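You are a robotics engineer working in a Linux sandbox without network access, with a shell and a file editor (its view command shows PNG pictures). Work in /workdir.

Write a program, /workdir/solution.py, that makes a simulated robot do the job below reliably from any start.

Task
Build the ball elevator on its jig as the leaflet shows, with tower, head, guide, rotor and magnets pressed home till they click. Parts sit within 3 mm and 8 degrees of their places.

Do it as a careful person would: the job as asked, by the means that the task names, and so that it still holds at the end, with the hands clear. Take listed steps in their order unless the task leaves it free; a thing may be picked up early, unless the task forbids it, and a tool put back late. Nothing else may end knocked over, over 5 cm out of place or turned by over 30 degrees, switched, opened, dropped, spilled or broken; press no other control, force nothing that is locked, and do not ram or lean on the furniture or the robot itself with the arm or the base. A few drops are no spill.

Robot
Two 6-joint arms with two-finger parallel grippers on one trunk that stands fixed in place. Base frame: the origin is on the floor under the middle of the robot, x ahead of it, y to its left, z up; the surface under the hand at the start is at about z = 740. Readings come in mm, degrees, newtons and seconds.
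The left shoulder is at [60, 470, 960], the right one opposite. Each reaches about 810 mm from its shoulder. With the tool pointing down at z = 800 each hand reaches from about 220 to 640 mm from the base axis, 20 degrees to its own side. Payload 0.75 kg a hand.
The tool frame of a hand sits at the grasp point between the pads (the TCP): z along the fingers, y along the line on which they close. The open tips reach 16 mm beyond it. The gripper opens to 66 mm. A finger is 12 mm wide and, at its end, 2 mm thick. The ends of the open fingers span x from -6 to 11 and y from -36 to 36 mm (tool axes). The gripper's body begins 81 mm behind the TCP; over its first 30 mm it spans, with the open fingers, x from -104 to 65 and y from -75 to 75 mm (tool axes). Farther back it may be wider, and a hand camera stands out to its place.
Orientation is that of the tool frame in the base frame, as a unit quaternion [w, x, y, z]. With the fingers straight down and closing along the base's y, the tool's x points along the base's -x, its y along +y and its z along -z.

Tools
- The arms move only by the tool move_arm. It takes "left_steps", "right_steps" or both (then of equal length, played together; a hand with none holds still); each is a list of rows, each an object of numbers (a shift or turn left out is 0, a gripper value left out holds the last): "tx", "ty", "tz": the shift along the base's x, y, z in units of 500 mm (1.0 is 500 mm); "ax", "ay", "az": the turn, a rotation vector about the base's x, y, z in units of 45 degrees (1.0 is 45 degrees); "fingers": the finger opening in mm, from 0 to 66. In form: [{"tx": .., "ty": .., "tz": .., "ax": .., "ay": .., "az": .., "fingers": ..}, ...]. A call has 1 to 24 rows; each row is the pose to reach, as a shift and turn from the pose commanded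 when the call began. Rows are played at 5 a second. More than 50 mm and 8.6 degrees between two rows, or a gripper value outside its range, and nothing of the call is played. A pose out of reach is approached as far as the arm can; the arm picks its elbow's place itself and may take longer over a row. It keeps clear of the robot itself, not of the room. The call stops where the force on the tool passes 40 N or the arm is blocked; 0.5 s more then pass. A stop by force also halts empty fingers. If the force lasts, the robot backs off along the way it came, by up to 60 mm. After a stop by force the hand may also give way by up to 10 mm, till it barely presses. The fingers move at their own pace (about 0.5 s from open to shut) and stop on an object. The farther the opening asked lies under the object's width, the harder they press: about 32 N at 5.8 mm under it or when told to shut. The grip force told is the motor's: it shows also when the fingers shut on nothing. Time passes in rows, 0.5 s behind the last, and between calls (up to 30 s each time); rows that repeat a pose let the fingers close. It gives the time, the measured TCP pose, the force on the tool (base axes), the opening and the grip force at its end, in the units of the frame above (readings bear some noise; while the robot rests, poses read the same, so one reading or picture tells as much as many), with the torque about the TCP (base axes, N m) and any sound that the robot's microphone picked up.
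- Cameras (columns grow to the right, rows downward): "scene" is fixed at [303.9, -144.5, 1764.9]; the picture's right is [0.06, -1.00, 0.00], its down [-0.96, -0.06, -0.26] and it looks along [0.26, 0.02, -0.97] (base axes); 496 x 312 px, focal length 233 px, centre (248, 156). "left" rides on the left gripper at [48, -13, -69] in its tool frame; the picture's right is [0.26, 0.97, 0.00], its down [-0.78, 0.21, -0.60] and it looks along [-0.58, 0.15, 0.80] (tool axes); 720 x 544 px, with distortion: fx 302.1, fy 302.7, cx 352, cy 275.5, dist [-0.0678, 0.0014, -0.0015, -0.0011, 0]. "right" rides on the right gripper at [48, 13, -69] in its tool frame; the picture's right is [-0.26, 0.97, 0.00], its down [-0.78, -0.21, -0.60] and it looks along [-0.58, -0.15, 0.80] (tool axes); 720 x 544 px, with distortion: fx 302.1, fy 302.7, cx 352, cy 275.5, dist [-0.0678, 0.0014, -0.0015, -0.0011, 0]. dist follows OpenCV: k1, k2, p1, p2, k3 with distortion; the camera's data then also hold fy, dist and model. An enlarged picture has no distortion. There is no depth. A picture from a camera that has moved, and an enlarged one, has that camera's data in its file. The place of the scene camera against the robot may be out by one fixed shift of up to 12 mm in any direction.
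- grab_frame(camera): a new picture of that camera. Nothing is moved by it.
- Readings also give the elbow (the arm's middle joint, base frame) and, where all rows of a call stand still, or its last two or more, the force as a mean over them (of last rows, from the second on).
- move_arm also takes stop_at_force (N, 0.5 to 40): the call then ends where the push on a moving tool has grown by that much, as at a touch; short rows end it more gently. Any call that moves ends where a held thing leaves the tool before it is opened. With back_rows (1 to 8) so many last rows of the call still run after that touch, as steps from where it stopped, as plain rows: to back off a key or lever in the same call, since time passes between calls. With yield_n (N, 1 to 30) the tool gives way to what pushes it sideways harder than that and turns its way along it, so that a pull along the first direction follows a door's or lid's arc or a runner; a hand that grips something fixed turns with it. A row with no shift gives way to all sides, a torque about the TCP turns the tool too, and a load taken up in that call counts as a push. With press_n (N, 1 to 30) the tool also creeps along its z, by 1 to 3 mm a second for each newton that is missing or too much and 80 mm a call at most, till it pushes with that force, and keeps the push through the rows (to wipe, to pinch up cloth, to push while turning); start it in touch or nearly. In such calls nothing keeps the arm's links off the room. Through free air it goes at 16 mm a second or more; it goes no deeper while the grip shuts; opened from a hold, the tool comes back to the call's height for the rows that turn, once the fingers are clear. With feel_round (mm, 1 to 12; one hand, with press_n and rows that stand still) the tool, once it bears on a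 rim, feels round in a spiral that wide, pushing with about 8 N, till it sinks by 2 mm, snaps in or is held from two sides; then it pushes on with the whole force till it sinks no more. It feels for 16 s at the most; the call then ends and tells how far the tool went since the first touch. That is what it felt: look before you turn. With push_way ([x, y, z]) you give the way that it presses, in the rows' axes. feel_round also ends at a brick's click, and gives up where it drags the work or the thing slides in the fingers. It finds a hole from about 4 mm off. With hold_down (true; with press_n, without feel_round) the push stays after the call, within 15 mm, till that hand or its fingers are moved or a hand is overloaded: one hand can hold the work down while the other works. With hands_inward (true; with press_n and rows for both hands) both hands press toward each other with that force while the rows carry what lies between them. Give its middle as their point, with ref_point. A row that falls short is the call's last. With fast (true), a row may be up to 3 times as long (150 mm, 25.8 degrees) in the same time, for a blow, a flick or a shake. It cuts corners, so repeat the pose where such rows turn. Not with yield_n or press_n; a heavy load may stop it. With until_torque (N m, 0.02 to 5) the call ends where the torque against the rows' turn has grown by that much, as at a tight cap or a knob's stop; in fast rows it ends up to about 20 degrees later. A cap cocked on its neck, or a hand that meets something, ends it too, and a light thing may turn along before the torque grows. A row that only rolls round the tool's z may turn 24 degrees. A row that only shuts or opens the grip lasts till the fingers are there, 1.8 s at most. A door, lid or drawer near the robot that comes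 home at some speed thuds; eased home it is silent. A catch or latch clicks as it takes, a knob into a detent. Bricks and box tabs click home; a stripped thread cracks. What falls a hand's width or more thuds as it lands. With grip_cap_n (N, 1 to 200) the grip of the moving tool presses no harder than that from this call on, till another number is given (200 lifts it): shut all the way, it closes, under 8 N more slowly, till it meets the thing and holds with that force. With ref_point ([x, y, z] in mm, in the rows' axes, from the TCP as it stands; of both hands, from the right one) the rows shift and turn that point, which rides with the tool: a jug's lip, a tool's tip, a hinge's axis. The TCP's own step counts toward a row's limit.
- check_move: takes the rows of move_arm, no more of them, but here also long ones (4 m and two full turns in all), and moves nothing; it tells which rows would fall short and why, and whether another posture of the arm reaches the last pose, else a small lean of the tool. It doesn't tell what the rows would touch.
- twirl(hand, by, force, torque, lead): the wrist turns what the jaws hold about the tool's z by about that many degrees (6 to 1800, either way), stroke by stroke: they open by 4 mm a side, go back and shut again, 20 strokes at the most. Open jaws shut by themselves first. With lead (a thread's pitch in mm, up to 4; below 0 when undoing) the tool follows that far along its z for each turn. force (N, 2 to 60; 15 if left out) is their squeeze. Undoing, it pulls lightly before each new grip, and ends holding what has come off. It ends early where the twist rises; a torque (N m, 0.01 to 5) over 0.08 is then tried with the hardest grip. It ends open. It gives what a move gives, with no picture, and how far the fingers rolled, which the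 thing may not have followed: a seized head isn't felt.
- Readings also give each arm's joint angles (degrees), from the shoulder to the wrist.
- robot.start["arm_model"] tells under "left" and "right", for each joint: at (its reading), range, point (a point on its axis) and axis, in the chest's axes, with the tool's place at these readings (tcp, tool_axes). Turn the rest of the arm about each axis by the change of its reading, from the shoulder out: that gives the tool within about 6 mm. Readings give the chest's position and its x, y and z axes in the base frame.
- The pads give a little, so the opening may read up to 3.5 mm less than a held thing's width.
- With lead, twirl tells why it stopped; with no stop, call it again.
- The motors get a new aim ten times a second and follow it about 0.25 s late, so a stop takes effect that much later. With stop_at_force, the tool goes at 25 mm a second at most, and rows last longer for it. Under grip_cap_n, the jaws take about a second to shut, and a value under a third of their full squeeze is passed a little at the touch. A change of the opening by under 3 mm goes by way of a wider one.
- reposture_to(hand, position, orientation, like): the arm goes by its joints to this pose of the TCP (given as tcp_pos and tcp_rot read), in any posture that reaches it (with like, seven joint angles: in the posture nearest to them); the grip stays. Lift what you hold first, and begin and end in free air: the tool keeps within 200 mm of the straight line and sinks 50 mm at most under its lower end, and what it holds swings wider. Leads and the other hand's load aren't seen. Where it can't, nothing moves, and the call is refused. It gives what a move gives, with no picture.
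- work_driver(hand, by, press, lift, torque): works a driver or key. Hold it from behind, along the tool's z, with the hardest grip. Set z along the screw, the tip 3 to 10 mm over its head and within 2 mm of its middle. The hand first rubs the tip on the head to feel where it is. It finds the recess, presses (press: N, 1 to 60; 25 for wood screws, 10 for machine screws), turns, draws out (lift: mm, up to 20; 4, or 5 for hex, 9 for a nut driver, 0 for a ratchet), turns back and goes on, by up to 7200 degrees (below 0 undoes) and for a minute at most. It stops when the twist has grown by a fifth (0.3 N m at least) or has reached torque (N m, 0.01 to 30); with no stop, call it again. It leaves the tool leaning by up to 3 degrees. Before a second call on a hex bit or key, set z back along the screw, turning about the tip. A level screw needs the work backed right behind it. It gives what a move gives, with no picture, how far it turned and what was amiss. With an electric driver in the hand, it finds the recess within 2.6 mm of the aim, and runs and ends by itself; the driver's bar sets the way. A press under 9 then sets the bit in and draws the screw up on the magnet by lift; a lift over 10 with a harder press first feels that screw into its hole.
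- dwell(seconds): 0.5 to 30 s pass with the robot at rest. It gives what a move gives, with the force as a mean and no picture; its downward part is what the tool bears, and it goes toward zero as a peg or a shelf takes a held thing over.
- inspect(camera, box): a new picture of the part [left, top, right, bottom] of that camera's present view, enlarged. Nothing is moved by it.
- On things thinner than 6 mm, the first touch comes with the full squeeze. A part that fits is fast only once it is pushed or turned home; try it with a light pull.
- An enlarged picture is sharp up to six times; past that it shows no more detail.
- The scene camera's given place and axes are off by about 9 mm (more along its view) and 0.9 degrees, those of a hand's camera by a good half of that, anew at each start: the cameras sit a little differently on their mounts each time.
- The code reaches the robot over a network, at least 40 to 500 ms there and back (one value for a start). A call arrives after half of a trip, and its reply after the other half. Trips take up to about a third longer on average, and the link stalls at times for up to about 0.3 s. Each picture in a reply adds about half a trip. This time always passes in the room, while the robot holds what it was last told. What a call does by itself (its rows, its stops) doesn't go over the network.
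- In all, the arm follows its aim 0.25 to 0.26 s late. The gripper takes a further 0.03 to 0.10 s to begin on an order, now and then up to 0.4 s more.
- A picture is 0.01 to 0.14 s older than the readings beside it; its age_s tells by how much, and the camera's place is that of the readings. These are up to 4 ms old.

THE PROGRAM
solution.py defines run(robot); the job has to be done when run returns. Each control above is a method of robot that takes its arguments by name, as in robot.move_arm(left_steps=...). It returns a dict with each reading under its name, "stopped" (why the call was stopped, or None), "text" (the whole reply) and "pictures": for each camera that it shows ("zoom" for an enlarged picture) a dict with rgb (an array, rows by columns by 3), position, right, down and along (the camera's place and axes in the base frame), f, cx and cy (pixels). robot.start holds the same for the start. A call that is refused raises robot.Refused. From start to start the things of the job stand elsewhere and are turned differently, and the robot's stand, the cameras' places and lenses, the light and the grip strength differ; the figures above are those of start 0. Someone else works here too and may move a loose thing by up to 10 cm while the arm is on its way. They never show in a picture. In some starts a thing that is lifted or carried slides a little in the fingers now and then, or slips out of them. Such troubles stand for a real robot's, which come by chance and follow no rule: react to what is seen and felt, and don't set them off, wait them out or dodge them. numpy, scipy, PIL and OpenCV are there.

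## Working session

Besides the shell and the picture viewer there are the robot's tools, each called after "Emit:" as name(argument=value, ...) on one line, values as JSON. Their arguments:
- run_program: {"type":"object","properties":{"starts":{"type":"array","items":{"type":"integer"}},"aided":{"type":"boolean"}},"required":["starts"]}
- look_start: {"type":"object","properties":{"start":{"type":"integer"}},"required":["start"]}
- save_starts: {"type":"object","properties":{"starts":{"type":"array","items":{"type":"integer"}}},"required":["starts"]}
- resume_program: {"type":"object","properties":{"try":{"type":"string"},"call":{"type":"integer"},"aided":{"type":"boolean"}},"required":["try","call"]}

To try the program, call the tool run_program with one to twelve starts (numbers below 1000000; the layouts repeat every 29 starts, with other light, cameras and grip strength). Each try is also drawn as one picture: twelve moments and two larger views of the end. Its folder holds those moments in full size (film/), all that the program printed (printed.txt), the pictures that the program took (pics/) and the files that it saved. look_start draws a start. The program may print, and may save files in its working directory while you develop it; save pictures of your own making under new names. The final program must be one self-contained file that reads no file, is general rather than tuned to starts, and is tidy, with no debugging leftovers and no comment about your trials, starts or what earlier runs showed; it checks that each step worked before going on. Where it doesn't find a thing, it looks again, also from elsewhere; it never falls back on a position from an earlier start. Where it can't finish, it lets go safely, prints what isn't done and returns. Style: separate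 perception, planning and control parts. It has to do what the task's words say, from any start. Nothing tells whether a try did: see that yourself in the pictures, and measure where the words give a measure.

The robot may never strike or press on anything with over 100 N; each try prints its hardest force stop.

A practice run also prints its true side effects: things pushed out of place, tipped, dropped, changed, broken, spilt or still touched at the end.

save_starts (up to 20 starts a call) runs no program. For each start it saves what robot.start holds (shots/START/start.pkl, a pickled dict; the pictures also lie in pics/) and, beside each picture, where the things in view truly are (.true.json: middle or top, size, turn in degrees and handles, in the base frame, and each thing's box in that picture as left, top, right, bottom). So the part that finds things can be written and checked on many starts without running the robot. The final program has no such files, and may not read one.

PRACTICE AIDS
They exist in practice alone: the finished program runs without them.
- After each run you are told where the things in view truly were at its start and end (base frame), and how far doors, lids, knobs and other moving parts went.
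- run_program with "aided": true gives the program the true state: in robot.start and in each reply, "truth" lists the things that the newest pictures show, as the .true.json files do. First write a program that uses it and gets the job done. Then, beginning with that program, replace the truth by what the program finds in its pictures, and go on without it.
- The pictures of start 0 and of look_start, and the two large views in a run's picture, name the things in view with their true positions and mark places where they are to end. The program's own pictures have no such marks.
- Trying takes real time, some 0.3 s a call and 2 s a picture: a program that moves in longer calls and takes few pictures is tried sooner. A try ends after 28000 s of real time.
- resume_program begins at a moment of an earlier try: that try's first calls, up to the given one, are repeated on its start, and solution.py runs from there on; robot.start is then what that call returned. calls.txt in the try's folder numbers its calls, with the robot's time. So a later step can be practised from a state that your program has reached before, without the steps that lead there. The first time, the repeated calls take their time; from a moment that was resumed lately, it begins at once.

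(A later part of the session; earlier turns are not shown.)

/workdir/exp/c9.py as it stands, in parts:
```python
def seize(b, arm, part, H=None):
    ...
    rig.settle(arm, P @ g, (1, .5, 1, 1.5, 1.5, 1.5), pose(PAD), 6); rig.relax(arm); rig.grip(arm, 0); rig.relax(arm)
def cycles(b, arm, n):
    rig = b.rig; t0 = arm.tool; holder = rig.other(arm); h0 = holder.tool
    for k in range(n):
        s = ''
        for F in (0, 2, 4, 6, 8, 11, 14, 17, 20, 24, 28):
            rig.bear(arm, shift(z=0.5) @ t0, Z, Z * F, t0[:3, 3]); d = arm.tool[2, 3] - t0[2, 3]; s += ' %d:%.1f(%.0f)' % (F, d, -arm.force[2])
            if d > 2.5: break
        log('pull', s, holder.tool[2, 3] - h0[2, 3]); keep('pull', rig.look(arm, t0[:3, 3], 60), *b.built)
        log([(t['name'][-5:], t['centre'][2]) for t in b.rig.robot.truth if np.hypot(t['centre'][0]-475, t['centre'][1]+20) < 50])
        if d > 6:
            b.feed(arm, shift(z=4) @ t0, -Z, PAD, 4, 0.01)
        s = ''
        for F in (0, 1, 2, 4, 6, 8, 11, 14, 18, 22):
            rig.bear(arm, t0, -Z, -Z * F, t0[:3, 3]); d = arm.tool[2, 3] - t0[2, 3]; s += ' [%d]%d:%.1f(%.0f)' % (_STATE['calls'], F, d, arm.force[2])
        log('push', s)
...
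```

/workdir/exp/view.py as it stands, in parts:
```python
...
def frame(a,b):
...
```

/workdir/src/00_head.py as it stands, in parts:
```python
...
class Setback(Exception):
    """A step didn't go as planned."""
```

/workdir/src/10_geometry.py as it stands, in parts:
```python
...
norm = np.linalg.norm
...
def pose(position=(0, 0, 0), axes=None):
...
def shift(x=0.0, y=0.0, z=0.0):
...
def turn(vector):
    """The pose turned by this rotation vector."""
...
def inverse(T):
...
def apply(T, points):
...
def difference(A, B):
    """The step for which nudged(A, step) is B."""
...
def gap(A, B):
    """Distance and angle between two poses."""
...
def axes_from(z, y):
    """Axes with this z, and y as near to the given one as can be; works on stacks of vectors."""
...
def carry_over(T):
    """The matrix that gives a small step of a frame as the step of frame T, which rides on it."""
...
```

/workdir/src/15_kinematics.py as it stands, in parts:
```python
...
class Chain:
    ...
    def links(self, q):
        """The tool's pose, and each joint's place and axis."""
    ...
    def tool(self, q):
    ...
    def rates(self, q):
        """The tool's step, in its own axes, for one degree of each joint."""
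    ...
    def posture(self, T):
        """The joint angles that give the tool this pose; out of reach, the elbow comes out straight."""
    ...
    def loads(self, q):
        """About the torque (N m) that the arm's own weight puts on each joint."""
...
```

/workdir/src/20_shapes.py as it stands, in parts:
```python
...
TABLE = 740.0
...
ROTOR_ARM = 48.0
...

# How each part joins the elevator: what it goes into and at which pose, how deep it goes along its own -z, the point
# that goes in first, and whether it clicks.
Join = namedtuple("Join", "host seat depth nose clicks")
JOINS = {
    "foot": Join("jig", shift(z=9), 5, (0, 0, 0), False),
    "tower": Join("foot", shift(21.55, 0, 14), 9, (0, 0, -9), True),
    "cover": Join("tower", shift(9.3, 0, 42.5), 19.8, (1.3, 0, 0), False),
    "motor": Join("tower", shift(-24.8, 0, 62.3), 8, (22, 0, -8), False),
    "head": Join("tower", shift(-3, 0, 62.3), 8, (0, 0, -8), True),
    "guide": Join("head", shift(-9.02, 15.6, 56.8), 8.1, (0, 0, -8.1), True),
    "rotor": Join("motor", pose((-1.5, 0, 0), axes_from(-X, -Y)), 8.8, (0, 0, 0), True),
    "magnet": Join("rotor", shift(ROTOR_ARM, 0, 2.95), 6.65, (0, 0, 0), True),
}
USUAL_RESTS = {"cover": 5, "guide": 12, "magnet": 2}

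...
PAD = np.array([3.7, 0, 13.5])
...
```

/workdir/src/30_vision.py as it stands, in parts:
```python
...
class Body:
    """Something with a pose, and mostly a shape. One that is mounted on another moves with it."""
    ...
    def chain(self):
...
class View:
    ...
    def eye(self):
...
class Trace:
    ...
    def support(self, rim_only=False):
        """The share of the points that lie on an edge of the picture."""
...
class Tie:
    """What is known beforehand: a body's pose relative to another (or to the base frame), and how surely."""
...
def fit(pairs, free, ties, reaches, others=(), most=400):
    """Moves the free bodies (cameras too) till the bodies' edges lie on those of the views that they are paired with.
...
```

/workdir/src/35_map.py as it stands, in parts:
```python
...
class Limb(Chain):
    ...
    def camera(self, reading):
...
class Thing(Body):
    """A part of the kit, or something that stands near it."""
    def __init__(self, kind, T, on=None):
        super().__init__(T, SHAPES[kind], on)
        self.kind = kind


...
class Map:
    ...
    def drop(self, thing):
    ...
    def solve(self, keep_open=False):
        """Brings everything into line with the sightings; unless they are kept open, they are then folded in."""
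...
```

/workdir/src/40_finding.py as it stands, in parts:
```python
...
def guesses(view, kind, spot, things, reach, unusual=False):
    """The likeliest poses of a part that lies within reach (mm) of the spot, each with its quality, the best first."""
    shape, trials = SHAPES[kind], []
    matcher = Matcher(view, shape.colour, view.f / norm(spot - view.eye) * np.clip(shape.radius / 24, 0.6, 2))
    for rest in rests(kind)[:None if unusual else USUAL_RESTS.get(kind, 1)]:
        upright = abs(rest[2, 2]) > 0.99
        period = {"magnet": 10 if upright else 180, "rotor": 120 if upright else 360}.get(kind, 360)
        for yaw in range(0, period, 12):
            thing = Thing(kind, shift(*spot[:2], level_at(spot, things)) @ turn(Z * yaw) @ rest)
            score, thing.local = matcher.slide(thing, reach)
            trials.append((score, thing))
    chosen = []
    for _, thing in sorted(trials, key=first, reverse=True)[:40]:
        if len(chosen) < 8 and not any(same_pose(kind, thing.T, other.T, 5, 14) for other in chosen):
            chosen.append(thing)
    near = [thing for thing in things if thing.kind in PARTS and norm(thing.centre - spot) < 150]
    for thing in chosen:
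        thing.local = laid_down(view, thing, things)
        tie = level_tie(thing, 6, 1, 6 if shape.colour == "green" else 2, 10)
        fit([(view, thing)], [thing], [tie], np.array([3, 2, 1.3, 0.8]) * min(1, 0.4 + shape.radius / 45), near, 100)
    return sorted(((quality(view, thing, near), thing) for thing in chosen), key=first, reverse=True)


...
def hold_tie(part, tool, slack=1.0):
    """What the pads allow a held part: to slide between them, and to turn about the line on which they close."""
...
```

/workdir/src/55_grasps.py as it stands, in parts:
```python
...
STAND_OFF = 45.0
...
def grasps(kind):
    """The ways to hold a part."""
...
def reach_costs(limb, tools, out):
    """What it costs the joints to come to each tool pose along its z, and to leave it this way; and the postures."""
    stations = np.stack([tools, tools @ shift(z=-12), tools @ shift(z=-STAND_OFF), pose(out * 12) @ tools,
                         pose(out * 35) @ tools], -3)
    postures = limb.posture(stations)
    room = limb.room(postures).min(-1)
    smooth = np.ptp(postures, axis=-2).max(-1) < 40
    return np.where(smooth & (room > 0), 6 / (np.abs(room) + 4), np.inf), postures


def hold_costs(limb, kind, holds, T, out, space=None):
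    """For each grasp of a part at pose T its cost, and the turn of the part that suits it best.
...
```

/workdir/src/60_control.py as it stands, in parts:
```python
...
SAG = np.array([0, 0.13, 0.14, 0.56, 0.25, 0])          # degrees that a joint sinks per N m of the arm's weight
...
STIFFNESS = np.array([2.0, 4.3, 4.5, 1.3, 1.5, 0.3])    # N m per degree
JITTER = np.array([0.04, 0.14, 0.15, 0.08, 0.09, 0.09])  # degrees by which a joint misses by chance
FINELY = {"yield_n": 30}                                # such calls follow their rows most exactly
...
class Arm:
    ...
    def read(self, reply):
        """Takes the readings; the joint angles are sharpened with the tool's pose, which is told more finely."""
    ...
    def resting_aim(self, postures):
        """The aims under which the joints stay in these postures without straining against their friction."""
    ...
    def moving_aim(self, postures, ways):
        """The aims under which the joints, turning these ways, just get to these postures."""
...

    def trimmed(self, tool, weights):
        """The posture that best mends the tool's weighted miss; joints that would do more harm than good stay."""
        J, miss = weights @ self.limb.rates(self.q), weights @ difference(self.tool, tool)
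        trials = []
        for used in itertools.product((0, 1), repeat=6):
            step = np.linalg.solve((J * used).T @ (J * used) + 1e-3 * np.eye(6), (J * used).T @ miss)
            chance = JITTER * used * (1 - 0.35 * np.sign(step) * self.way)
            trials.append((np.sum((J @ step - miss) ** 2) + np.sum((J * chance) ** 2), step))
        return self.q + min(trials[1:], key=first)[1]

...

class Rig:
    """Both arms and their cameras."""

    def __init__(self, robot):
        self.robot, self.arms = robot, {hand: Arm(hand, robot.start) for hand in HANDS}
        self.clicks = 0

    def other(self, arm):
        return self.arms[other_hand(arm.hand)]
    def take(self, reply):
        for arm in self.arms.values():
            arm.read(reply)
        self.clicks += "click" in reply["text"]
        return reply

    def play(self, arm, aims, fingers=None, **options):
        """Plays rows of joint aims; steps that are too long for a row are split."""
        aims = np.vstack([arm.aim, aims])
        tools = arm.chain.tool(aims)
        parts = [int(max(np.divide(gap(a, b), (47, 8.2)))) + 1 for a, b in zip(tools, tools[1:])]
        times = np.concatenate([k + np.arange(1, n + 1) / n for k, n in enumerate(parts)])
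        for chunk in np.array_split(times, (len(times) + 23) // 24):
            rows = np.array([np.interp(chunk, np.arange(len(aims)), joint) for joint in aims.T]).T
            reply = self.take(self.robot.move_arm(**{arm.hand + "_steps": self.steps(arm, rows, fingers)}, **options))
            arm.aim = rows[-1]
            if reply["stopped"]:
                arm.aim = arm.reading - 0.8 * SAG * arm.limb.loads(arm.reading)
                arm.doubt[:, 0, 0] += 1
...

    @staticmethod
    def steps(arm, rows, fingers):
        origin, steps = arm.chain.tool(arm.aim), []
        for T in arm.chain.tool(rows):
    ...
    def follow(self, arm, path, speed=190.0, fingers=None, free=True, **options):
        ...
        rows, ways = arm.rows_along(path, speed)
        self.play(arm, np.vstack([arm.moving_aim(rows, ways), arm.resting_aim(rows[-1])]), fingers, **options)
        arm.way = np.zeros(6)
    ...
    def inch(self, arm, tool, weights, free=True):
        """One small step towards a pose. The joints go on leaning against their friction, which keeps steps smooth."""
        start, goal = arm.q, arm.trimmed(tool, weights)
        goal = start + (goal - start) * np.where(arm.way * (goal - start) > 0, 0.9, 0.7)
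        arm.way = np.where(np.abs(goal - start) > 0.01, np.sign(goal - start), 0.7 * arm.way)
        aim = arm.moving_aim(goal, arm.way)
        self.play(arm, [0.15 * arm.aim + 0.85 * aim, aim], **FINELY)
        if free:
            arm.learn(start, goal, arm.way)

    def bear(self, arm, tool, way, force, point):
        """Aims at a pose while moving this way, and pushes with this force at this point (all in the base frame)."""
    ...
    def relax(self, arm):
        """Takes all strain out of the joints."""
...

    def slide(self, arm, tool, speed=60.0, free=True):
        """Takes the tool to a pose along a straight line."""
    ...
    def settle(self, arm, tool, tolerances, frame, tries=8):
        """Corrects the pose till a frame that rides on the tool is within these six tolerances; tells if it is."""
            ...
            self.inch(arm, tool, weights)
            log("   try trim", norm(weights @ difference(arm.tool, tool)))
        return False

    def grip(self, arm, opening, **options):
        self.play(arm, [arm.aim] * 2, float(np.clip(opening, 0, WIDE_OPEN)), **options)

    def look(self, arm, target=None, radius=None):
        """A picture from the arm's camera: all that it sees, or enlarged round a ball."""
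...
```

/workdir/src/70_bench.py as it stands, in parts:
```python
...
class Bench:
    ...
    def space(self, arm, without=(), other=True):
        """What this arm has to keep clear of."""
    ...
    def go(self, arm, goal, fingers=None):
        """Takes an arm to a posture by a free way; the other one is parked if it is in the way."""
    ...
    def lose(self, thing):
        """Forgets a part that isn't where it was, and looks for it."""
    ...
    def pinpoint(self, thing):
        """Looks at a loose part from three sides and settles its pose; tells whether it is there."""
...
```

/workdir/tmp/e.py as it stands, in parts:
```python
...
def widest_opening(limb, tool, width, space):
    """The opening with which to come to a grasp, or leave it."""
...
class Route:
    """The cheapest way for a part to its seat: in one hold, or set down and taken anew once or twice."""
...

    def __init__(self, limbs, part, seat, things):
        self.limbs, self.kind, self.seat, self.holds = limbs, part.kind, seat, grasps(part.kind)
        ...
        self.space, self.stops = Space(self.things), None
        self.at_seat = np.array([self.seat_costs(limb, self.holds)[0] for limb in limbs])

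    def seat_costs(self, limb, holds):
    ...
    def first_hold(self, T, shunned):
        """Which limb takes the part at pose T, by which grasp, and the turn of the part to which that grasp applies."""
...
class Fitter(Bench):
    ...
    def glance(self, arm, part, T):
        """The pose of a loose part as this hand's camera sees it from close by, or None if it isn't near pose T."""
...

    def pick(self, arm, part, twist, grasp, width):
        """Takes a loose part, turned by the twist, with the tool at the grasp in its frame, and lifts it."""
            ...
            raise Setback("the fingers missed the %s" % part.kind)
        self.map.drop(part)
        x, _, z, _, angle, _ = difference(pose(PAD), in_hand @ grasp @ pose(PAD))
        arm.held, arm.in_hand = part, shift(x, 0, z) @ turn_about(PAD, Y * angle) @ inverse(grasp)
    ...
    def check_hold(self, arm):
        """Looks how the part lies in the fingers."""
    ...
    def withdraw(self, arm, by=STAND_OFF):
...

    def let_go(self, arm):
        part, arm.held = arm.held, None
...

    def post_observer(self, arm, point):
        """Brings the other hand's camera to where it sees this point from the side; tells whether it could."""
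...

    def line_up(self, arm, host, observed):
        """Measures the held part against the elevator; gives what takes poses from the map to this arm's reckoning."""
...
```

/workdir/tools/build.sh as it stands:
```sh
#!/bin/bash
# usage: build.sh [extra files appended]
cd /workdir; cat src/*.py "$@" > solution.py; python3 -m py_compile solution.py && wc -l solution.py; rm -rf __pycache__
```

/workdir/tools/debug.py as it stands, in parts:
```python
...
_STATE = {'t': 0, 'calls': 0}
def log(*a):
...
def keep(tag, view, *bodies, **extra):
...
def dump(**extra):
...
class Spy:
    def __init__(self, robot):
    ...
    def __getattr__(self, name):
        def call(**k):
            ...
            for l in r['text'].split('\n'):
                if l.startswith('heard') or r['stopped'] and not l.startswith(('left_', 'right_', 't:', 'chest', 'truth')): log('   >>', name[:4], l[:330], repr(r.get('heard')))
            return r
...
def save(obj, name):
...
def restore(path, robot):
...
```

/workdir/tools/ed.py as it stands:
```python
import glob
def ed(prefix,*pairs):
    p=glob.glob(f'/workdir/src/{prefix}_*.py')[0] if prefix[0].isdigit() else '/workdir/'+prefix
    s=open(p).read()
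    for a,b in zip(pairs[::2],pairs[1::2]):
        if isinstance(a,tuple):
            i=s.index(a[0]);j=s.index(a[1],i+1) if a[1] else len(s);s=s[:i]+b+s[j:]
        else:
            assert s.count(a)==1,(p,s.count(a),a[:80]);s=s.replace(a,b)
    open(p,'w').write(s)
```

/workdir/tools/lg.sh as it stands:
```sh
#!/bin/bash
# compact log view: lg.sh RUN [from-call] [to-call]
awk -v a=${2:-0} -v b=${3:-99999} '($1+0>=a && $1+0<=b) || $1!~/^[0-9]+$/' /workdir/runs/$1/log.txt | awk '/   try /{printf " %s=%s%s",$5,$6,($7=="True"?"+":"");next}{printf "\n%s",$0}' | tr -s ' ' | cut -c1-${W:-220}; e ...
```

View /workdir/tmp/a.png

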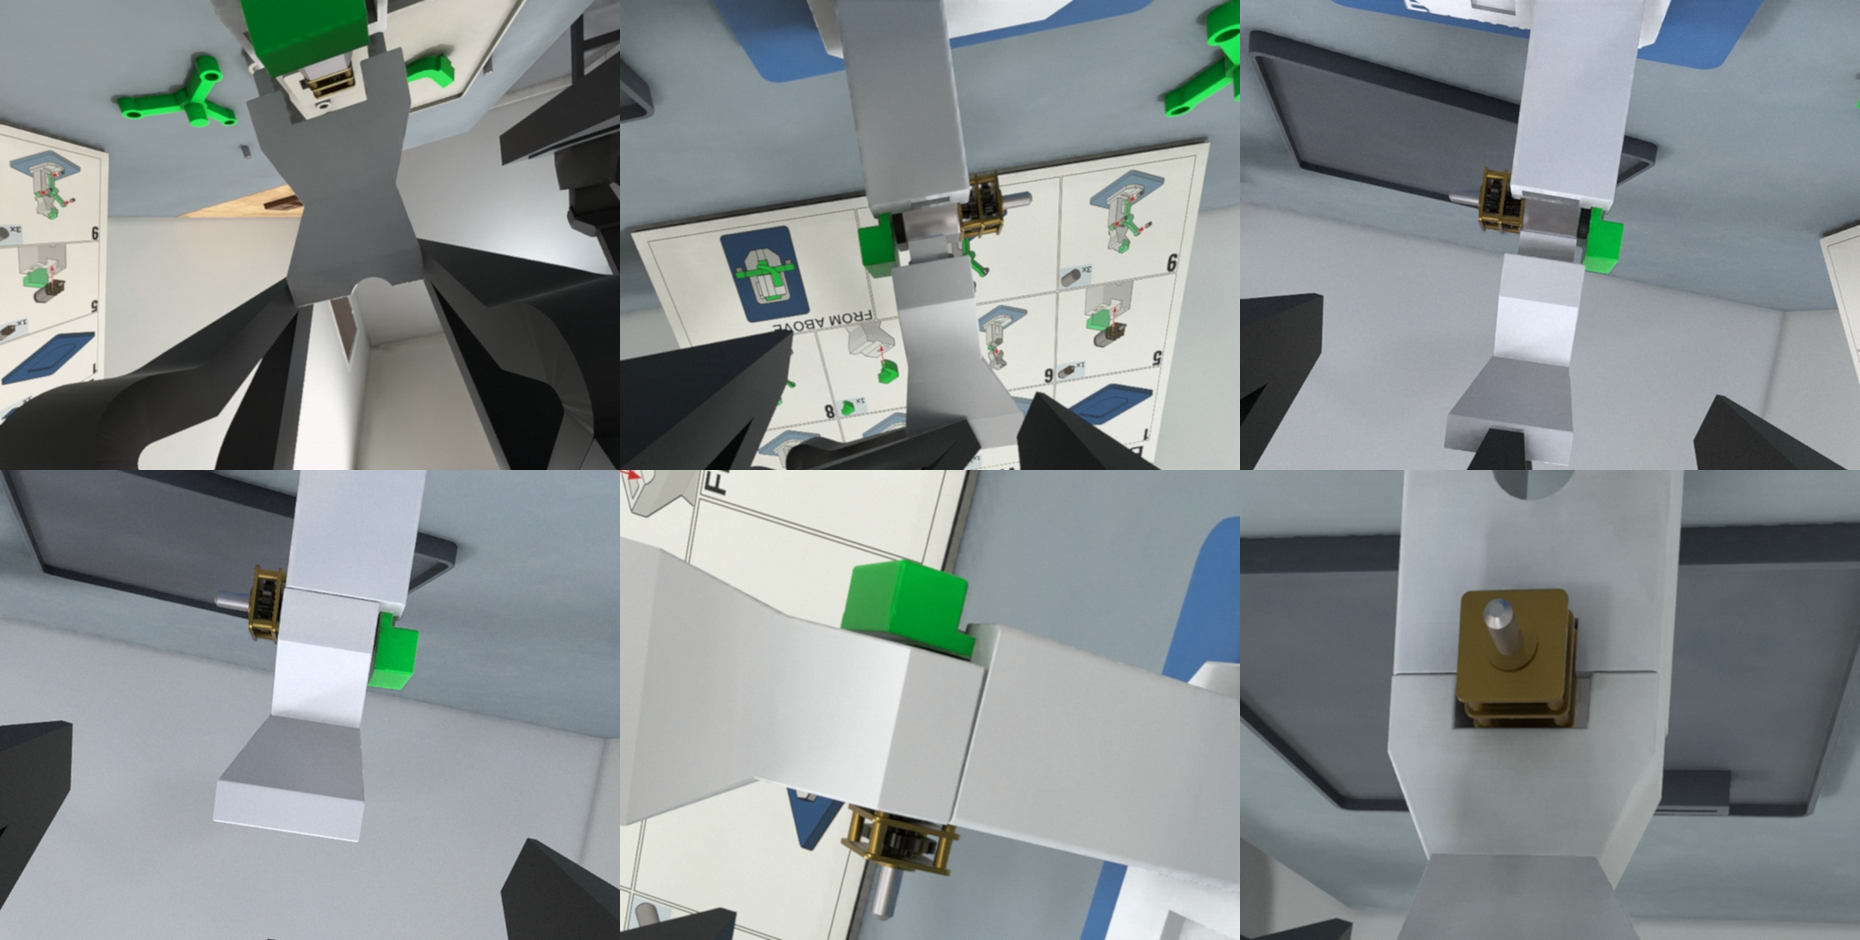

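```bash
cd /workdir && python3 - <<'E'
s=open('exp/c9.py').read()
i=s.index('def cycles');j=s.index('def run')
s=s[:i]+'''def zs(b, arm):
    keep('pull', b.rig.look(arm, arm.tool[:3, 3], 60), *b.built)
    return [(t['name'][-5:], t['centre'][2]) for t in b.rig.robot.truth if t['name'][-4:] in ('head', 'ower', 'uide')]
def cycles(b, arm, n):
    rig = b.rig; t0 = arm.tool
    for lim, release in ((1.5, True), (3.5, True), (6, False), (6, False)):
        s = ''
        for F in range(0, 30, 2):
            rig.bear(arm, shift(z=0.5) @ t0, Z, Z * F, t0[:3, 3]); d = arm.tool[2, 3] - t0[2, 3]; s += ' [%d]%d:%.1f(%.0f)' % (_STATE['calls'], F, d, -arm.force[2])
            if d > lim: break
        log('pull', s, zs(b, arm))
        if release:
            rig.relax(arm); rig.grip(arm, 56); log('released', zs(b, arm)); rig.grip(arm, 0)
        s = ''
        for F in (0, 1, 2, 4, 6, 8, 11, 14):
            rig.bear(arm, t0, -Z, -Z * F, t0[:3, 3]); d = arm.tool[2, 3] - t0[2, 3]; s += ' [%d]%d:%.1f(%.0f)' % (_STATE['calls'], F, d, arm.force[2])
        log('push', s, zs(b, arm)); rig.relax(arm); t0 = arm.tool
'''+s[j:]
open('exp/c9.py','w').write(s)
E
tools/build.sh tools/debug.py exp/c9.py
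```

```text
2422 solution.py
```

Emit:
resume_program(try="026_start16", call=567, aided=true)

```text
start 16: the program ran to its end; ended at 1088 s after 91 calls; force stops 0; side effects: tall tower is still touched; tall motor is still touched; picture: runs/030_start16/film.png
truly, at the start (base frame, mm): elevator jig middle [475.0, -5.0, 747.0], turned -90.0 degrees; elevator foot middle [621.0, -74.0, 747.0], turned 179.0 degrees; motor cover middle [389.0, -16.0, 745.0], turned -9.0 degrees; gear motor middle [487.0, -237.0, 752.0], turned -30.0 degrees; elevator tower middle [351.0, -404.0, 776.0], turned -88.0 degrees; chute head middle [405.0, -212.0, 776.0], turned -125.0 degrees; curved ball guide middle [393.0, 217.0, 753.0], turned 136.0 degrees; three-armed rotor middle [619.0, 142.0, 751.0], turned 158.0 degrees; rod magnet middle [316.0, 270.0, 747.0], turned -12.0 degrees; rod magnet middle [637.0, 296.0, 747.0], turned -39.0 degrees; rod magnet middle [491.0, 370.0, 747.0], turned 87.0 degrees; elevator parts tray middle [435.0, -240.0, 749.0], turned -90.0 degrees; rotor parts tray middle [435.0, 230.0, 746.0], turned -90.0 degrees
truly, at the end (base frame, mm): elevator jig middle [475.0, -5.0, 747.0], turned -90.0 degrees; elevator foot middle [476.0, -5.0, 756.0], turned -90.0 degrees; motor cover middle [476.0, -41.0, 823.0], turned -89.0 degrees; gear motor middle [476.0, -11.0, 827.0], turned 90.0 degrees; elevator tower middle [476.0, -26.0, 790.0], turned -89.0 degrees; chute head middle [674.0, 28.0, 761.0], turned 46.0 degrees; curved ball guide middle [637.0, 40.0, 760.0], turned 46.0 degrees; three-armed rotor middle [619.0, 142.0, 751.0], turned 158.0 degrees; rod magnet middle [316.0, 270.0, 747.0], turned -12.0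 degrees; rod magnet middle [637.0, 296.0, 747.0], turned -39.0 degrees; rod magnet middle [491.0, 370.0, 747.0], turned 87.0 degrees; elevator parts tray middle [435.0, -240.0, 749.0], turned -90.0 degrees; rotor parts tray middle [435.0, 230.0, 746.0], turned -90.0 degrees; ball elevator leaflet middle [818.0, -33.0, 873.0], turned -95.0 degrees
```

```bash
cd /workdir; ls runs | tail -1; W=300 tools/lg.sh $(ls runs | tail -1) | grep -v "feed\|glance"
```

```text
030_start16

 568 968 0 seize tower 1.78 [-0.94 0. -0.34] [11.42 0. 44.09]
 579 986 1 seize head 0.89 [ 0.64 0. -0.77] [-14.51 4. 55.46]
 596 1010 1 pull [591]0:0.1(8) [592]2:0.5(8) [593]4:0.7(10) [594]6:0.9(10) [595]8:1.8(10) [('tower', 790.0), (' head', 853.0), ('guide', 887.0)]
 599 1013 1 released [('tower', 790.0), (' head', 853.0), ('guide', 888.0)]
 609 1026 1 push [601]0:2.7(9) [602]1:2.4(9) [603]2:1.6(9) [604]4:1.4(10) [605]6:0.5(13) [606]8:0.5(15) [607]11:0.4(16) [608]14:0.4(19) [('tower', 790.0), (' head', 850.0), ('guide', 885.0)]
 616 1036 1 >> move heard: pop 'pop'
 617 1036 1 pull [611]0:0.2(8) [612]2:1.0(11) [613]4:1.2(9) [614]6:1.5(11) [615]8:2.9(12) [616]10:10.7(6) [('tower', 790.0), (' head', 876.0), ('guide', 911.0)]
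 620 1039 1 released [('tower', 790.0), (' head', 761.0), ('guide', 760.0)]
 630 1052 1 push [622]0:-1.7(2) [623]1:-5.4(1) [624]2:-10.1(2) [625]4:-13.4(1) [626]6:-18.1(2) [627]8:-24.1(2) [628]11:-28.7(1) [629]14:-34.3(2) [('tower', 790.0), (' head', 761.0), ('guide', 760.0)]
 634 1057 2 pull [632]0:1.5(3) [633]2:6.2(3) [('tower', 790.0), (' head', 761.0), ('guide', 760.0)]
 643 1069 2 push [635]0:-0.3(4) [636]1:-0.6(6) [637]2:-0.7(6) [638]4:-1.0(12) [639]6:-2.1(11) [640]8:-2.7(15) [641]11:-3.3(17) [642]14:-4.1(20) [('tower', 790.0), (' head', 761.0), ('guide', 760.0)]
 648 1075 2 pull [645]0:1.7(3) [646]2:4.9(4) [647]4:12.5(3) [('tower', 790.0), (' head', 761.0), ('guide', 760.0)]
 657 1086 2 push [649]0:2.0(5) [650]1:1.5(8) [651]2:-2.3(6) [652]4:-3.4(9) [653]6:-3.9(13) [654]8:-4.0(13) [655]11:-4.1(17) [656]14:-4.2(19) [('tower', 790.0), (' head', 761.0), ('guide', 760.0)]
```

```bash
cd /workdir
python3 - <<'E'
import sys;sys.path.insert(0,'tools')
from ed import ed
ed('20',("# How each part joins","USUAL_RESTS"),'''# How each part joins the elevator: what it goes into and at which pose, how deep it goes along its own -z, the point
# that goes in first, the push (N) that it needs at most, whether it clicks, and its play (mm, degrees) once it is in.
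Join = namedtuple("Join", "host seat depth nose force clicks play")
JOINS = {
    "foot": Join("jig", shift(z=9), 5, (0, 0, 0), 4, False, (0.4, 0.4, 0.2, 0.4, 0.3, 0.5)),
    "tower": Join("foot", shift(21.55, 0, 15), 8.3, (0, 0, -9), 9, True, (0.2, 0.2, 0.3, 0.4, 0.4, 0.6)),
    "cover": Join("tower", shift(9.35, 0, 42.45), 19.8, (1.3, 0, 0), 4, False, (0.3, 0.3, 0.2, 0.5, 0.8, 0.5)),
    "motor": Join("tower", shift(-23.9, 0, 62.3), 8, (18, 0, -8), 4, False, (0.6, 0.2, 0.2, 0.6, 0.8, 0.8)),
    "head": Join("tower", shift(-3, 0, 62.6), 7.7, (0, 0, -8), 15, True, (0.2, 0.2, 0.4, 0.5, 0.6, 0.5)),
    "guide": Join("head", shift(-8.8, 15.8, 56.8), 8.1, (0, 0, -8.1), 9, True, (0.3, 0.3, 0.3, 1, 1, 1)),
    "rotor": Join("motor", pose((-1.5, 0, 0), axes_from(-X, -Y)), 8.8, (0, 0, 0), 9, True, (0.2, 0.2, 1, 1.5, 1.5, 3)),
    "magnet": Join("rotor", shift(ROTOR_ARM, 0, 2.95), 6.65, (0, 0, 0), 6, True, (0.2, 0.2, 0.5, 1.5, 1.5, 1)),
}
''')
ed('60',("    def trimmed(self","class Rig"),'''    def least_harm(self, J, wanted, harm):
        """The joint step for which J gives what is wanted; joints whose scatter would do more harm than good stay."""
        trials = []
        for used in itertools.product((0, 1), repeat=6):
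            step = np.linalg.solve((J * used).T @ (J * used) + 1e-3 * np.eye(6), (J * used).T @ wanted)
            scatter = JITTER * used * (1 - 0.35 * np.sign(step) * self.way)
            trials.append((np.sum((J @ step - wanted) ** 2) + np.sum((harm * scatter) ** 2), step))
        return min(trials[1:], key=first)[1]

    def surest_step(self, frame):
        """The joint step that takes a frame riding on the tool 1 mm down its z with the least scatter sideways."""
        J = carry_over(frame) @ self.limb.rates(self.q)
        return self.least_harm(np.diag([1, 1, 30, 1.5, 1.5, 1.5]) @ J, np.r_[-30 * Z, 0, 0, 0], J[:2])

    def bearing_aim(self, tool, way, force, point):
        """The aim for a pose that is met moving this way, with this push at this point (all in the base frame)."""
        goal, (_, places, axes) = self.limb.posture(tool), self.limb.links(self.q)
        self.way = np.clip((self.limb.posture(pose(way) @ tool) - goal) / 0.04, -1, 1)
        return self.moving_aim(goal, self.way) + np.cross(axes, point - places) @ force / 1000 / STIFFNESS


''',
"        self.clicks = 0\n","        self.clicks, self.pops = 0, 0\n",
'''        self.clicks += "click" in reply["text"]
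''','''        heard = str(reply.get("heard"))
        self.clicks += heard.count("snap") + heard.count("click")
        self.pops += heard.count("pop")
''',
("    def play(self","    @staticmethod\n    def steps"),'''    def play(self, moves, fingers=None, **options):
        """Plays rows of joint aims for one arm or both; steps that are too long for a row are split."""
        moves = {arm: np.vstack([arm.aim, aims]) for arm, aims in moves.items()}
        lengths = np.max([[max(np.divide(gap(a, b), (47, 8.2))) for a, b in itertools.pairwise(arm.chain.tool(aims))]
                          for arm, aims in moves.items()], 0)
        times = np.concatenate([k + np.arange(1, n + 1) / n for k, n in enumerate(lengths.astype(int) + 1)])
        for chunk in np.array_split(times, (len(times) + 23) // 24):
            rows = {arm: np.array([np.interp(chunk, np.arange(len(aims)), joint) for joint in aims.T]).T
                    for arm, aims in moves.items()}
            steps = {arm.hand + "_steps": self.steps(arm, rows[arm], fingers) for arm in moves}
            stopped = self.take(self.robot.move_arm(**steps, **options))["stopped"]
            for arm in moves:
                arm.aim = arm.reading - 0.8 * SAG * arm.limb.loads(arm.reading) if stopped else rows[arm][-1]
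                arm.doubt[:, 0, 0] += bool(stopped)
            if stopped:
                raise Setback(stopped)

''',
"self.play(arm, np.vstack([arm.moving_aim(rows, ways), arm.resting_aim(rows[-1])]), fingers, **options)",
"self.play({arm: np.vstack([arm.moving_aim(rows, ways), arm.resting_aim(rows[-1])])}, fingers, **options)",
"        start, goal = arm.q, arm.trimmed(tool, weights)\n        goal = start + (goal - start) * np.where(arm.way * (goal - start) > 0, 0.9, 0.7)\n",
"        start, J = arm.q, weights @ arm.limb.rates(arm.q)\n        step = arm.least_harm(J, weights @ difference(arm.tool, tool), J)\n        goal = start + step * np.where(arm.way * step > 0, 0.9, 0.7)\n",
"        aim = arm.moving_aim(goal, arm.way)\n        self.play(arm, [0.15 * arm.aim + 0.85 * aim, aim], **FINELY)\n","        self.ease({arm: arm.moving_aim(goal, arm.way)})\n",
("    def bear(self","    def slide"),'''    def ease(self, aims):
        """Takes the aims of one arm or both to new ones close by."""
        self.play({arm: [0.15 * arm.aim + 0.85 * aim, aim] for arm, aim in aims.items()}, **FINELY)

    def relax(self, *arms):
        """Takes all strain out of the joints."""
        for arm in arms:
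            arm.way = np.zeros(6)
        self.ease({arm: arm.resting_aim(arm.q) for arm in arms})

''',
"self.play(arm, [arm.aim] * 2, float","self.play({arm: [arm.aim] * 2}, float",
'''            log("   try trim", norm(weights @ difference(arm.tool, tool)))
''','''            log("   try t", round(norm(weights @ difference(arm.tool, tool)), 1))
''')
ed('55',"def __init__(self, limbs, part, seat, things):","def __init__(self, limbs, part, seat, things, fees=(0, 0)):",
"self.at_seat = np.array([self.seat_costs(limb, self.holds)[0] for limb in limbs])","self.at_seat = np.array([self.seat_costs(limb, self.holds)[0] + fee for limb, fee in zip(limbs, fees)])")
ed('80',("    def pick(self","        self.map.drop(part)\n"),'''    def seize(self, arm, part, twist, grasp, width):
        """Shuts the fingers on a part, turned by the twist, with the tool at the grasp in its frame.

        Gives the part's pose in the tool frame just before they shut, or None if it isn't there.
        """
        rig, T = self.rig, part.T @ twist
        opening = widest_opening(arm.limb, T @ grasp, width, self.space(arm, [part], other=False))
        rig.grip(arm, opening)
        self.go(arm, arm.limb.posture(T @ grasp @ shift(z=-STAND_OFF)))
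        for back in (14, 0):
            T = self.glance(arm, part, T)
            if T is None:
                self.withdraw(arm, 20)
                return None
            rig.slide(arm, T @ grasp @ shift(z=-back), free=back > 0)
            rig.settle(arm, T @ grasp @ shift(z=-back), (1.2, 1, 1.2 + back / 7, 1.5, 1.5, 1.5), pose(PAD), 4)
        in_hand = inverse(arm.tool) @ T
        rig.relax(arm)
        rig.grip(arm, 0)
        log("   gripped", part.kind, arm.opening, width, difference(inverse(in_hand), grasp))
        if not -4 < arm.opening - width < 2:
            rig.grip(arm, opening)
            self.withdraw(arm)
            raise Setback("the fingers missed the %s" % part.kind)
        return in_hand

    def pick(self, arm, part, twist, grasp, width):
        """Takes a loose part and lifts it."""
        rig, in_hand = self.rig, self.seize(arm, part, twist, grasp, width)
        if in_hand is None:
            if not self.pinpoint(part):
                self.lose(part)
            raise Setback("the %s isn't where it was" % part.kind)
''',
("    def let_go(self","    def post_observer"),'''    def let_go(self, arm, part):
        arm.held = None
        self.rig.grip(arm, widest_opening(arm.limb, arm.tool, arm.opening, self.space(arm, [part], other=False)))
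        self.withdraw(arm)

    def set_down(self, arm, goal):
        """Lays the held part down at this pose, and looks how it has come to lie."""
        part, tool = arm.held, goal @ inverse(arm.in_hand)
        self.go(arm, arm.limb.posture(shift(z=35) @ tool))
        self.check_hold(arm)
        tool = goal @ inverse(arm.in_hand)
        self.rig.slide(arm, shift(z=5) @ tool)
        self.feed(arm, shift(z=-5) @ tool, -Z, apply(arm.in_hand, part.shape.centre), 2)
        part.local = arm.tool @ arm.in_hand
        self.let_go(arm, part)
        if not self.pinpoint(part):
            self.lose(part)

''',
("    def line_up(self",None),'''    def steadying_hold(self, arm, space):
        """The cost, part, grasp and width of this arm's best hold on the elevator."""
        options = []
        for part in self.built:
            if part.kind in ("tower", "head"):
                holds = grasps(part.kind)
                costs = hold_costs(arm.limb, part.kind, holds, part.T, None, space(part))[0] + holds.costs / 2
                best = costs.argmin()
                options.append((costs[best] + 2 * (part.kind == "head"), part, holds.tools[best], holds.widths[best]))
        return min(options, key=first)

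    def steady(self, arm):
        """Takes hold of the elevator with the other hand; gives the part that it holds."""
        holder = self.rig.other(arm)
        cost, part, grasp, width = self.steadying_hold(holder, lambda part: self.space(holder, [part]))
        log("STEADY", part.kind, cost, grasp[:3, 2], apply(grasp, PAD))
        if np.isinf(cost) or self.seize(holder, part, np.eye(4), grasp, width) is None:
            raise Setback("the elevator can't be held")
        self.rig.relax(holder)
        return part

    def line_up(self, arm, observed):
        """Measures the held part against the elevator, and how far this arm's reckoning is off from the map."""
        part, join, built = arm.held, JOINS[arm.held.kind], self.built
        nose = apply(arm.tool @ arm.in_hand, join.nose)
        views = [self.rig.look(arm, nose, radius) for radius in (90, 0.6 * part.shape.radius + 16)]
        tool = Body(arm.bias @ arm.tool)
        held = Thing(part.kind, arm.in_hand, tool)
        for view in views:
            view.camera.local, view.camera.on = arm.limb.mount, tool
        free = [tool, held] + [thing for thing in built if thing.on]
        ties = [Tie(tool, (1.5, 0.4), axes=pose(PAD)), hold_tie(held, tool, 0.5)]
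        ties += [Tie(thing, JOINS[thing.kind].play, thing.on, thing.seat) for thing in free[2:]]
        if observed:
            view = self.rig.look(self.rig.other(arm), nose, part.shape.radius + 22)
            view.screens[1:] = [Body(np.eye(4), screen.shape, tool) for screen in view.screens[1:]]
            views.append(view)
            free.append(view.camera)
            ties.append(Tie(view.camera, (1.5, 0.3), axes=inverse(view.camera.T) @ pose(nose)))
        bodies = built + [held]
        pairs = [(view, body) for view in views for body in bodies]
        traces, covariance = fit(pairs, free, ties, (3, 2, 1.2, 0.7, 0.5), bodies, 120)
        log("   line up", apply(tool.T, PAD) - apply(arm.tool, PAD), "in hand", difference(arm.in_hand @ pose(join.nose), held.local @ pose(join.nose)).round(1),
            " ".join("%s%d=%d" % (t.body.kind[:2], views.index(t.view), 100 * t.support()) for t in traces if len(t) > 20 and (t.body is held or t.body.kind == join.host or t.support() < .4)))
        for view in views: keep("line", view, *bodies)
        seen = [trace for trace in traces if trace.body is not held and trace.view.limb is arm.limb]
        if sum(trace.support() * len(trace) for trace in seen) < 0.4 * sum(map(len, seen)):
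            raise Setback("the elevator isn't where it was")
        arm.in_hand, arm.bias = held.local, tool.T @ inverse(arm.tool)

    def enter(self, arm, mouth, nose):
        """Takes the nose (a frame riding on the tool) into a hole whose mouth it meets with the tool at this pose."""
        step, at_mouth = arm.surest_step(nose), arm.limb.posture(mouth)
        line = (carry_over(nose) @ arm.limb.rates(at_mouth) @ step)[:3]
        self.rig.settle(arm, arm.limb.tool(at_mouth - 2.5 * step), (0.45, 0.45, 1.6, 1, 1, 1),
                        nose @ pose(axes=axes_from(line, Y)), 10)
        start, arm.way = arm.q, np.sign(step.round(4))
        height = difference(mouth @ nose, arm.tool @ nose)[2]
        for beyond in (0.5, 2, 3.5):
            self.rig.ease({arm: arm.moving_aim(start + (height + beyond) * step, arm.way)})
            log("   try e", str(difference(mouth @ nose, arm.tool @ nose)[:3].round(1).tolist()).replace(" ", ""))
            if difference(mouth @ nose, arm.tool @ nose)[2] < -1.2:
                break

    def feed(self, arm, goal, way, nose, most, steadied=False):
        """Pushes the nose (tool frame) this way till it clicks, passes the goal or withstands so many N.

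        A hand that steadies the elevator pushes back.
        """
        rig, clicks, holder = self.rig, self.rig.clicks, self.rig.other(arm)
        stand, force, counter = holder.tool, 0.0, 0.0
        lever = steadied * (apply(goal, nose)[2] - TABLE - 9) / (apply(stand, PAD)[2] - TABLE - 9)
        short = (apply(goal, nose) - apply(arm.tool, nose)) @ way
        for _ in range(40):
            ahead = (apply(arm.tool, nose) - apply(goal, nose)) @ way + (1.5 if short < 9 else 3)
            aims = {arm: arm.bearing_aim(pose(way * ahead) @ goal, way, force * way, apply(arm.tool, nose))}
            if steadied:
                aims[holder] = holder.bearing_aim(stand, 0 * way, -(lever * force + counter) * way - 4 * Z, apply(stand, PAD))
            rig.ease(aims)
            given = (apply(holder.tool, PAD) - apply(stand, PAD)) @ way
            counter = np.clip(counter + 0.6 * given, -3, 5)
            before, short = short, (apply(goal, nose) - apply(arm.tool, nose)) @ way + lever * given
            log("   try", "%.0fN" % force, "%.1f/%.1f%s" % (short, norm(np.cross(apply(goal, nose) - apply(arm.tool, nose), way)), "/%.1f" % given if steadied else ""))
            if rig.clicks > clicks and short < 2.5 or short < -3 or before - short < 0.3 and force >= most:
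                break
            force = np.clip(force + (2 + force / 5 if before - short < 0.5 else -(before - short > 2)), 0, most)
        rig.relax(*aims)

    def insert(self, arm, host, seat):
        """Puts the held part into its seat on the host, and lets go of it."""
        rig, part, join = self.rig, arm.held, JOINS[arm.held.kind]
        level, slant = abs((host.T @ seat)[2, 2]) < 0.5, -0.18 * (part.kind in ("motor", "head"))

        def tool_at(height):
            return inverse(arm.bias) @ host.T @ seat @ shift(slant * max(0, height - join.depth), 0, height) @ inverse(arm.in_hand)

        def offset():
            return difference(host.T @ seat @ pose(join.nose), arm.bias @ arm.tool @ arm.in_hand @ pose(join.nose))

        arm.bias = np.eye(4)
        self.go(arm, arm.limb.posture(tool_at(35)))
        steadied = level and self.steady(arm)
        self.check_hold(arm)
        self.line_up(arm, level)
        rig.slide(arm, tool_at(join.depth + 6))
        observed = level or self.post_observer(arm, apply(host.T @ seat @ shift(z=join.depth + 3), join.nose))
        self.line_up(arm, observed)
        fast, force = rig.clicks - rig.pops, join.force
        for _ in range(8):
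            if offset()[2] > join.depth:
                self.enter(arm, tool_at(join.depth), arm.in_hand @ pose(join.nose))
            self.feed(arm, tool_at(0), -(tool_at(0) @ arm.in_hand)[:3, 2], apply(arm.in_hand, join.nose), force, level)
            self.check_hold(arm)
            self.line_up(arm, observed)
            log("FED", part.kind, offset(), rig.clicks, rig.pops)
            if offset()[2] < 1.5 and (rig.clicks - rig.pops > fast or not join.clicks):
                break
            if offset()[2] < join.depth - 1.5:
                force = min(force + 3, 2 * join.force)
            else:
                rig.slide(arm, tool_at(join.depth + 4), free=False)
                self.line_up(arm, observed)
        else:
            rig.slide(arm, tool_at(join.depth + 12), free=False)
            raise Setback("the %s didn't go in" % part.kind)
        part.local, part.seat, part.on = inverse(host.T) @ arm.bias @ arm.tool @ arm.in_hand, seat, host
        self.let_go(arm, part)
        if steadied:
            self.let_go(rig.other(arm), steadied)
        for each in self.arms:
            keep("done", rig.look(each, part.centre, part.shape.radius + 15), *self.built)

    def bring(self, kind, place=0):
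        """Gets one part of this kind into its seat."""
        join, limbs = JOINS[kind], [arm.limb for arm in self.arms]
        host = next(thing for thing in self.built if thing.kind == join.host)
        seat, fees = turn(Z * 120 * place) @ join.seat, (0, 0)
        if kind in ("rotor", "magnet"):
            fees = [self.steadying_hold(arm, lambda part: self.space(arm, [part], other=False))[0] for arm in self.arms[::-1]]
        for _ in range(3):
            part = next(thing for thing in self.things if thing.kind == kind and thing not in self.built)
            route = Route(limbs, part, host.T @ seat, self.things, fees)
            side, index, twist = route.first_hold(part.T, 0)
            arm = self.arms[side]
            log("PICK", kind, arm.hand, route.holds.tools[index][:3, 2], route.holds.tools[index][:3, 1], route.holds.widths[index])
            self.pick(arm, part, twist, route.holds.tools[index], route.holds.widths[index])
            goal, final = route.goal(arm.limb, arm.in_hand, arm.opening)
            if final:
                return self.insert(arm, host, inverse(host.T) @ goal)
            log("SET DOWN", goal[:3, 3])
            self.set_down(arm, goal)
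''')
ed('55','''    stations = np.stack([tools, tools @ shift(z=-12), tools @ shift(z=-STAND_OFF), pose(out * 12) @ tools,
                         pose(out * 35) @ tools], -3)''','''    stations = np.stack([tools, tools @ shift(z=-12), tools @ shift(z=-STAND_OFF), pose(out * 12) @ tools,
                         pose(out * 35) @ tools], -3)''')
ed('80',"holds, part.T, None, space(part))","holds, part.T, 0 * Z, space(part))")
ed('35',"        self.kind = kind\n","        self.kind, self.seat = kind, None\n")
ed('tools/debug.py',"log('   >>', name[:4], l[:330], repr(r.get('heard')))","log('   try >>', r['heard'].replace(' ', '').upper()) if l.startswith('heard') else log('   >>', l[:300])")
E
cat > exp/c10.py <<'E'
def run(robot):
    robot = Spy(robot); b = restore('026_start16/state_guide.pkl', robot); b.rig.pops = 0
    for t in b.built[1:]: t.local = t.seat = JOINS[t.kind].seat
    try:
        b.bring('rotor'); save(b, 'rotor')
        for k in range(3): b.bring('magnet', k); save(b, 'magnet%d' % k)
    except Exception: log(_tb.format_exc()[-900:])
    finally: dump()
E
tools/build.sh tools/debug.py exp/c10.py
```

```text
2462 solution.py
```

Emit:
resume_program(try="026_start16", call=567)

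```text
start 16: the program ran to its end; ended at 1036 s after 49 calls; force stops 0; side effects: tall tower is still touched; tall lever is still touched; picture: runs/031_start16/film.png
truly, at the start (base frame, mm): elevator jig middle [475.0, -5.0, 747.0], turned -90.0 degrees; elevator foot middle [621.0, -74.0, 747.0], turned 179.0 degrees; motor cover middle [389.0, -16.0, 745.0], turned -9.0 degrees; gear motor middle [487.0, -237.0, 752.0], turned -30.0 degrees; elevator tower middle [351.0, -404.0, 776.0], turned -88.0 degrees; chute head middle [405.0, -212.0, 776.0], turned -125.0 degrees; curved ball guide middle [393.0, 217.0, 753.0], turned 136.0 degrees; three-armed rotor middle [619.0, 142.0, 751.0], turned 158.0 degrees; rod magnet middle [316.0, 270.0, 747.0], turned -12.0 degrees; rod magnet middle [637.0, 296.0, 747.0], turned -39.0 degrees; rod magnet middle [491.0, 370.0, 747.0], turned 87.0 degrees; elevator parts tray middle [435.0, -240.0, 749.0], turned -90.0 degrees; rotor parts tray middle [435.0, 230.0, 746.0], turned -90.0 degrees
truly, at the end (base frame, mm): elevator jig middle [475.0, -5.0, 747.0], turned -90.0 degrees; elevator foot middle [475.0, -5.0, 756.0], turned -90.0 degrees; motor cover middle [475.0, -41.0, 823.0], turned -89.0 degrees; gear motor middle [474.0, -14.0, 826.0], turned -169.0 degrees; elevator tower middle [475.0, -27.0, 790.0], turned -89.0 degrees; chute head middle [476.0, -21.0, 851.0], turned -89.0 degrees; curved ball guide middle [478.0, -6.0, 887.0], turned -89.0 degrees; three-armed rotor middle [473.0, 14.0, 814.0], turned 8.0 degrees; rod magnet middle [316.0, 270.0, 747.0], turned -12.0 degrees; rod magnet middle [637.0, 296.0, 747.0], turned -39.0 degrees; rod magnet middle [491.0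, 370.0, 747.0], turned 87.0 degrees; rotor parts tray middle [435.0, 230.0, 746.0], turned -90.0 degrees; elevator parts tray middle [435.0, -240.0, 749.0], turned -90.0 degrees; ball elevator leaflet middle [818.0, -33.0, 873.0], turned -95.0 degrees
```

```bash
cd /workdir; ls runs | tail -1; W=400 tools/lg.sh $(ls runs | tail -1)
```

```text
031_start16

 567 963 1 route rotor 3.12 0.77 2.35 best [0.77 inf] [2.31 inf]
 567 963 1 PICK rotor left [-0.25 0.43 -0.87] [-0.87 -0.5 0. ] 15.86
 570 970 1 glance rotor 0.93 [ 1.33 -0.27 -0.31] 0.20
 572 972 1 glance rotor 0.93 [-0.47 0.12 0.76] 0.05 t=1.40 t=1.50 t=1.40 t=1.20
 579 982 1 gripped rotor 14.40 15.86 [ 1.04 -0.14 1.01 -0.02 -0.07 -0.18]
 581 984 1 hold rotor 0.92 14.40 [ 0.11 0.34 -0.32 0.27 -0.01 0. ]
 583 992 1 STEADY tower 1.45 [-0.87 0. -0.5 ] [ 0. 0. 36.]
 587 1003 1 glance tower 0.66 [-0.63 0.11 0.11] 0.68 t=1.00
 590 1007 2 glance tower 0.60 [-0.01 -0.04 -0.06] 0.31 t=0.70
 594 1013 2 gripped tower 41.40 42 [ 0.6 0.2 0.47 0.01 -0.08 -0.05]
 596 1014 2 hold rotor 0.93 14.40 [ 0.02 0.06 0.14 0.02 0.39 -0.05]
 599 1014 2 line up [ 0.43 -0.21 -0.32] in hand [ 0. -0. 0. 0.1 0. 0. ] mo0=54 ro0=94 mo1=55 ro1=93
 603 1019 3 line up [ 0.47 -0.66 -0.49] in hand [ 0.2 -0.3 0.3 0.5 -1.6 -1.3] mo0=63 ro0=85 mo1=66 ro1=75 t=4.60 t=3.70 t=3.30 t=3.40 t=3.70 t=3.50 t=3.60 t=4.10 t=3.40 t=3.40 e=[-1.3,0.2,-0.2] e=[0.5,-0.4,-2.0] 0N=3.5/1.7/-0.0
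 616 1036 3 :
 File "solution.py", line 2459, in run
 b.bring('rotor'); save(b, 'rotor')
 ~~~~~~~^^^^^^^^^
 File "solution.py", line 2413, in bring
 return self.insert(arm, host, inverse(host.T) @ goal)
 ~~~~~~~~~~~^^^^^^^^^^^^^^^^^^^^^^^^^^^^^^^^^^^
 File "solution.py", line 2376, in insert
 self.feed(arm, tool_at(0), -(tool_at(0) @ arm.in_hand)[:3, 2], apply(arm.in_hand, join.nose), force, level)
 ~~~~~~~~~^^^^^^^^^^^^^^^^^^^^^^^^^^^^^^^^^^^^^^^^^^^^^^^^^^^^^^^^^^^^^^^^^^^^^^^^^^^^^^^^^^^^^^^^^^^^^^^^^^
 File "solution.py", line 2350, in feed
 force = np.clip(force + (2 + force / 5 if before - short < 0.5 else -(before - short > 2)), 0, most)
 ^^^^^^^^^^^^^^^^^^^^^
TypeError: The numpy boolean negative, the `-` operator, is not supported, use the `~` operator or the logical_not function instead.
```

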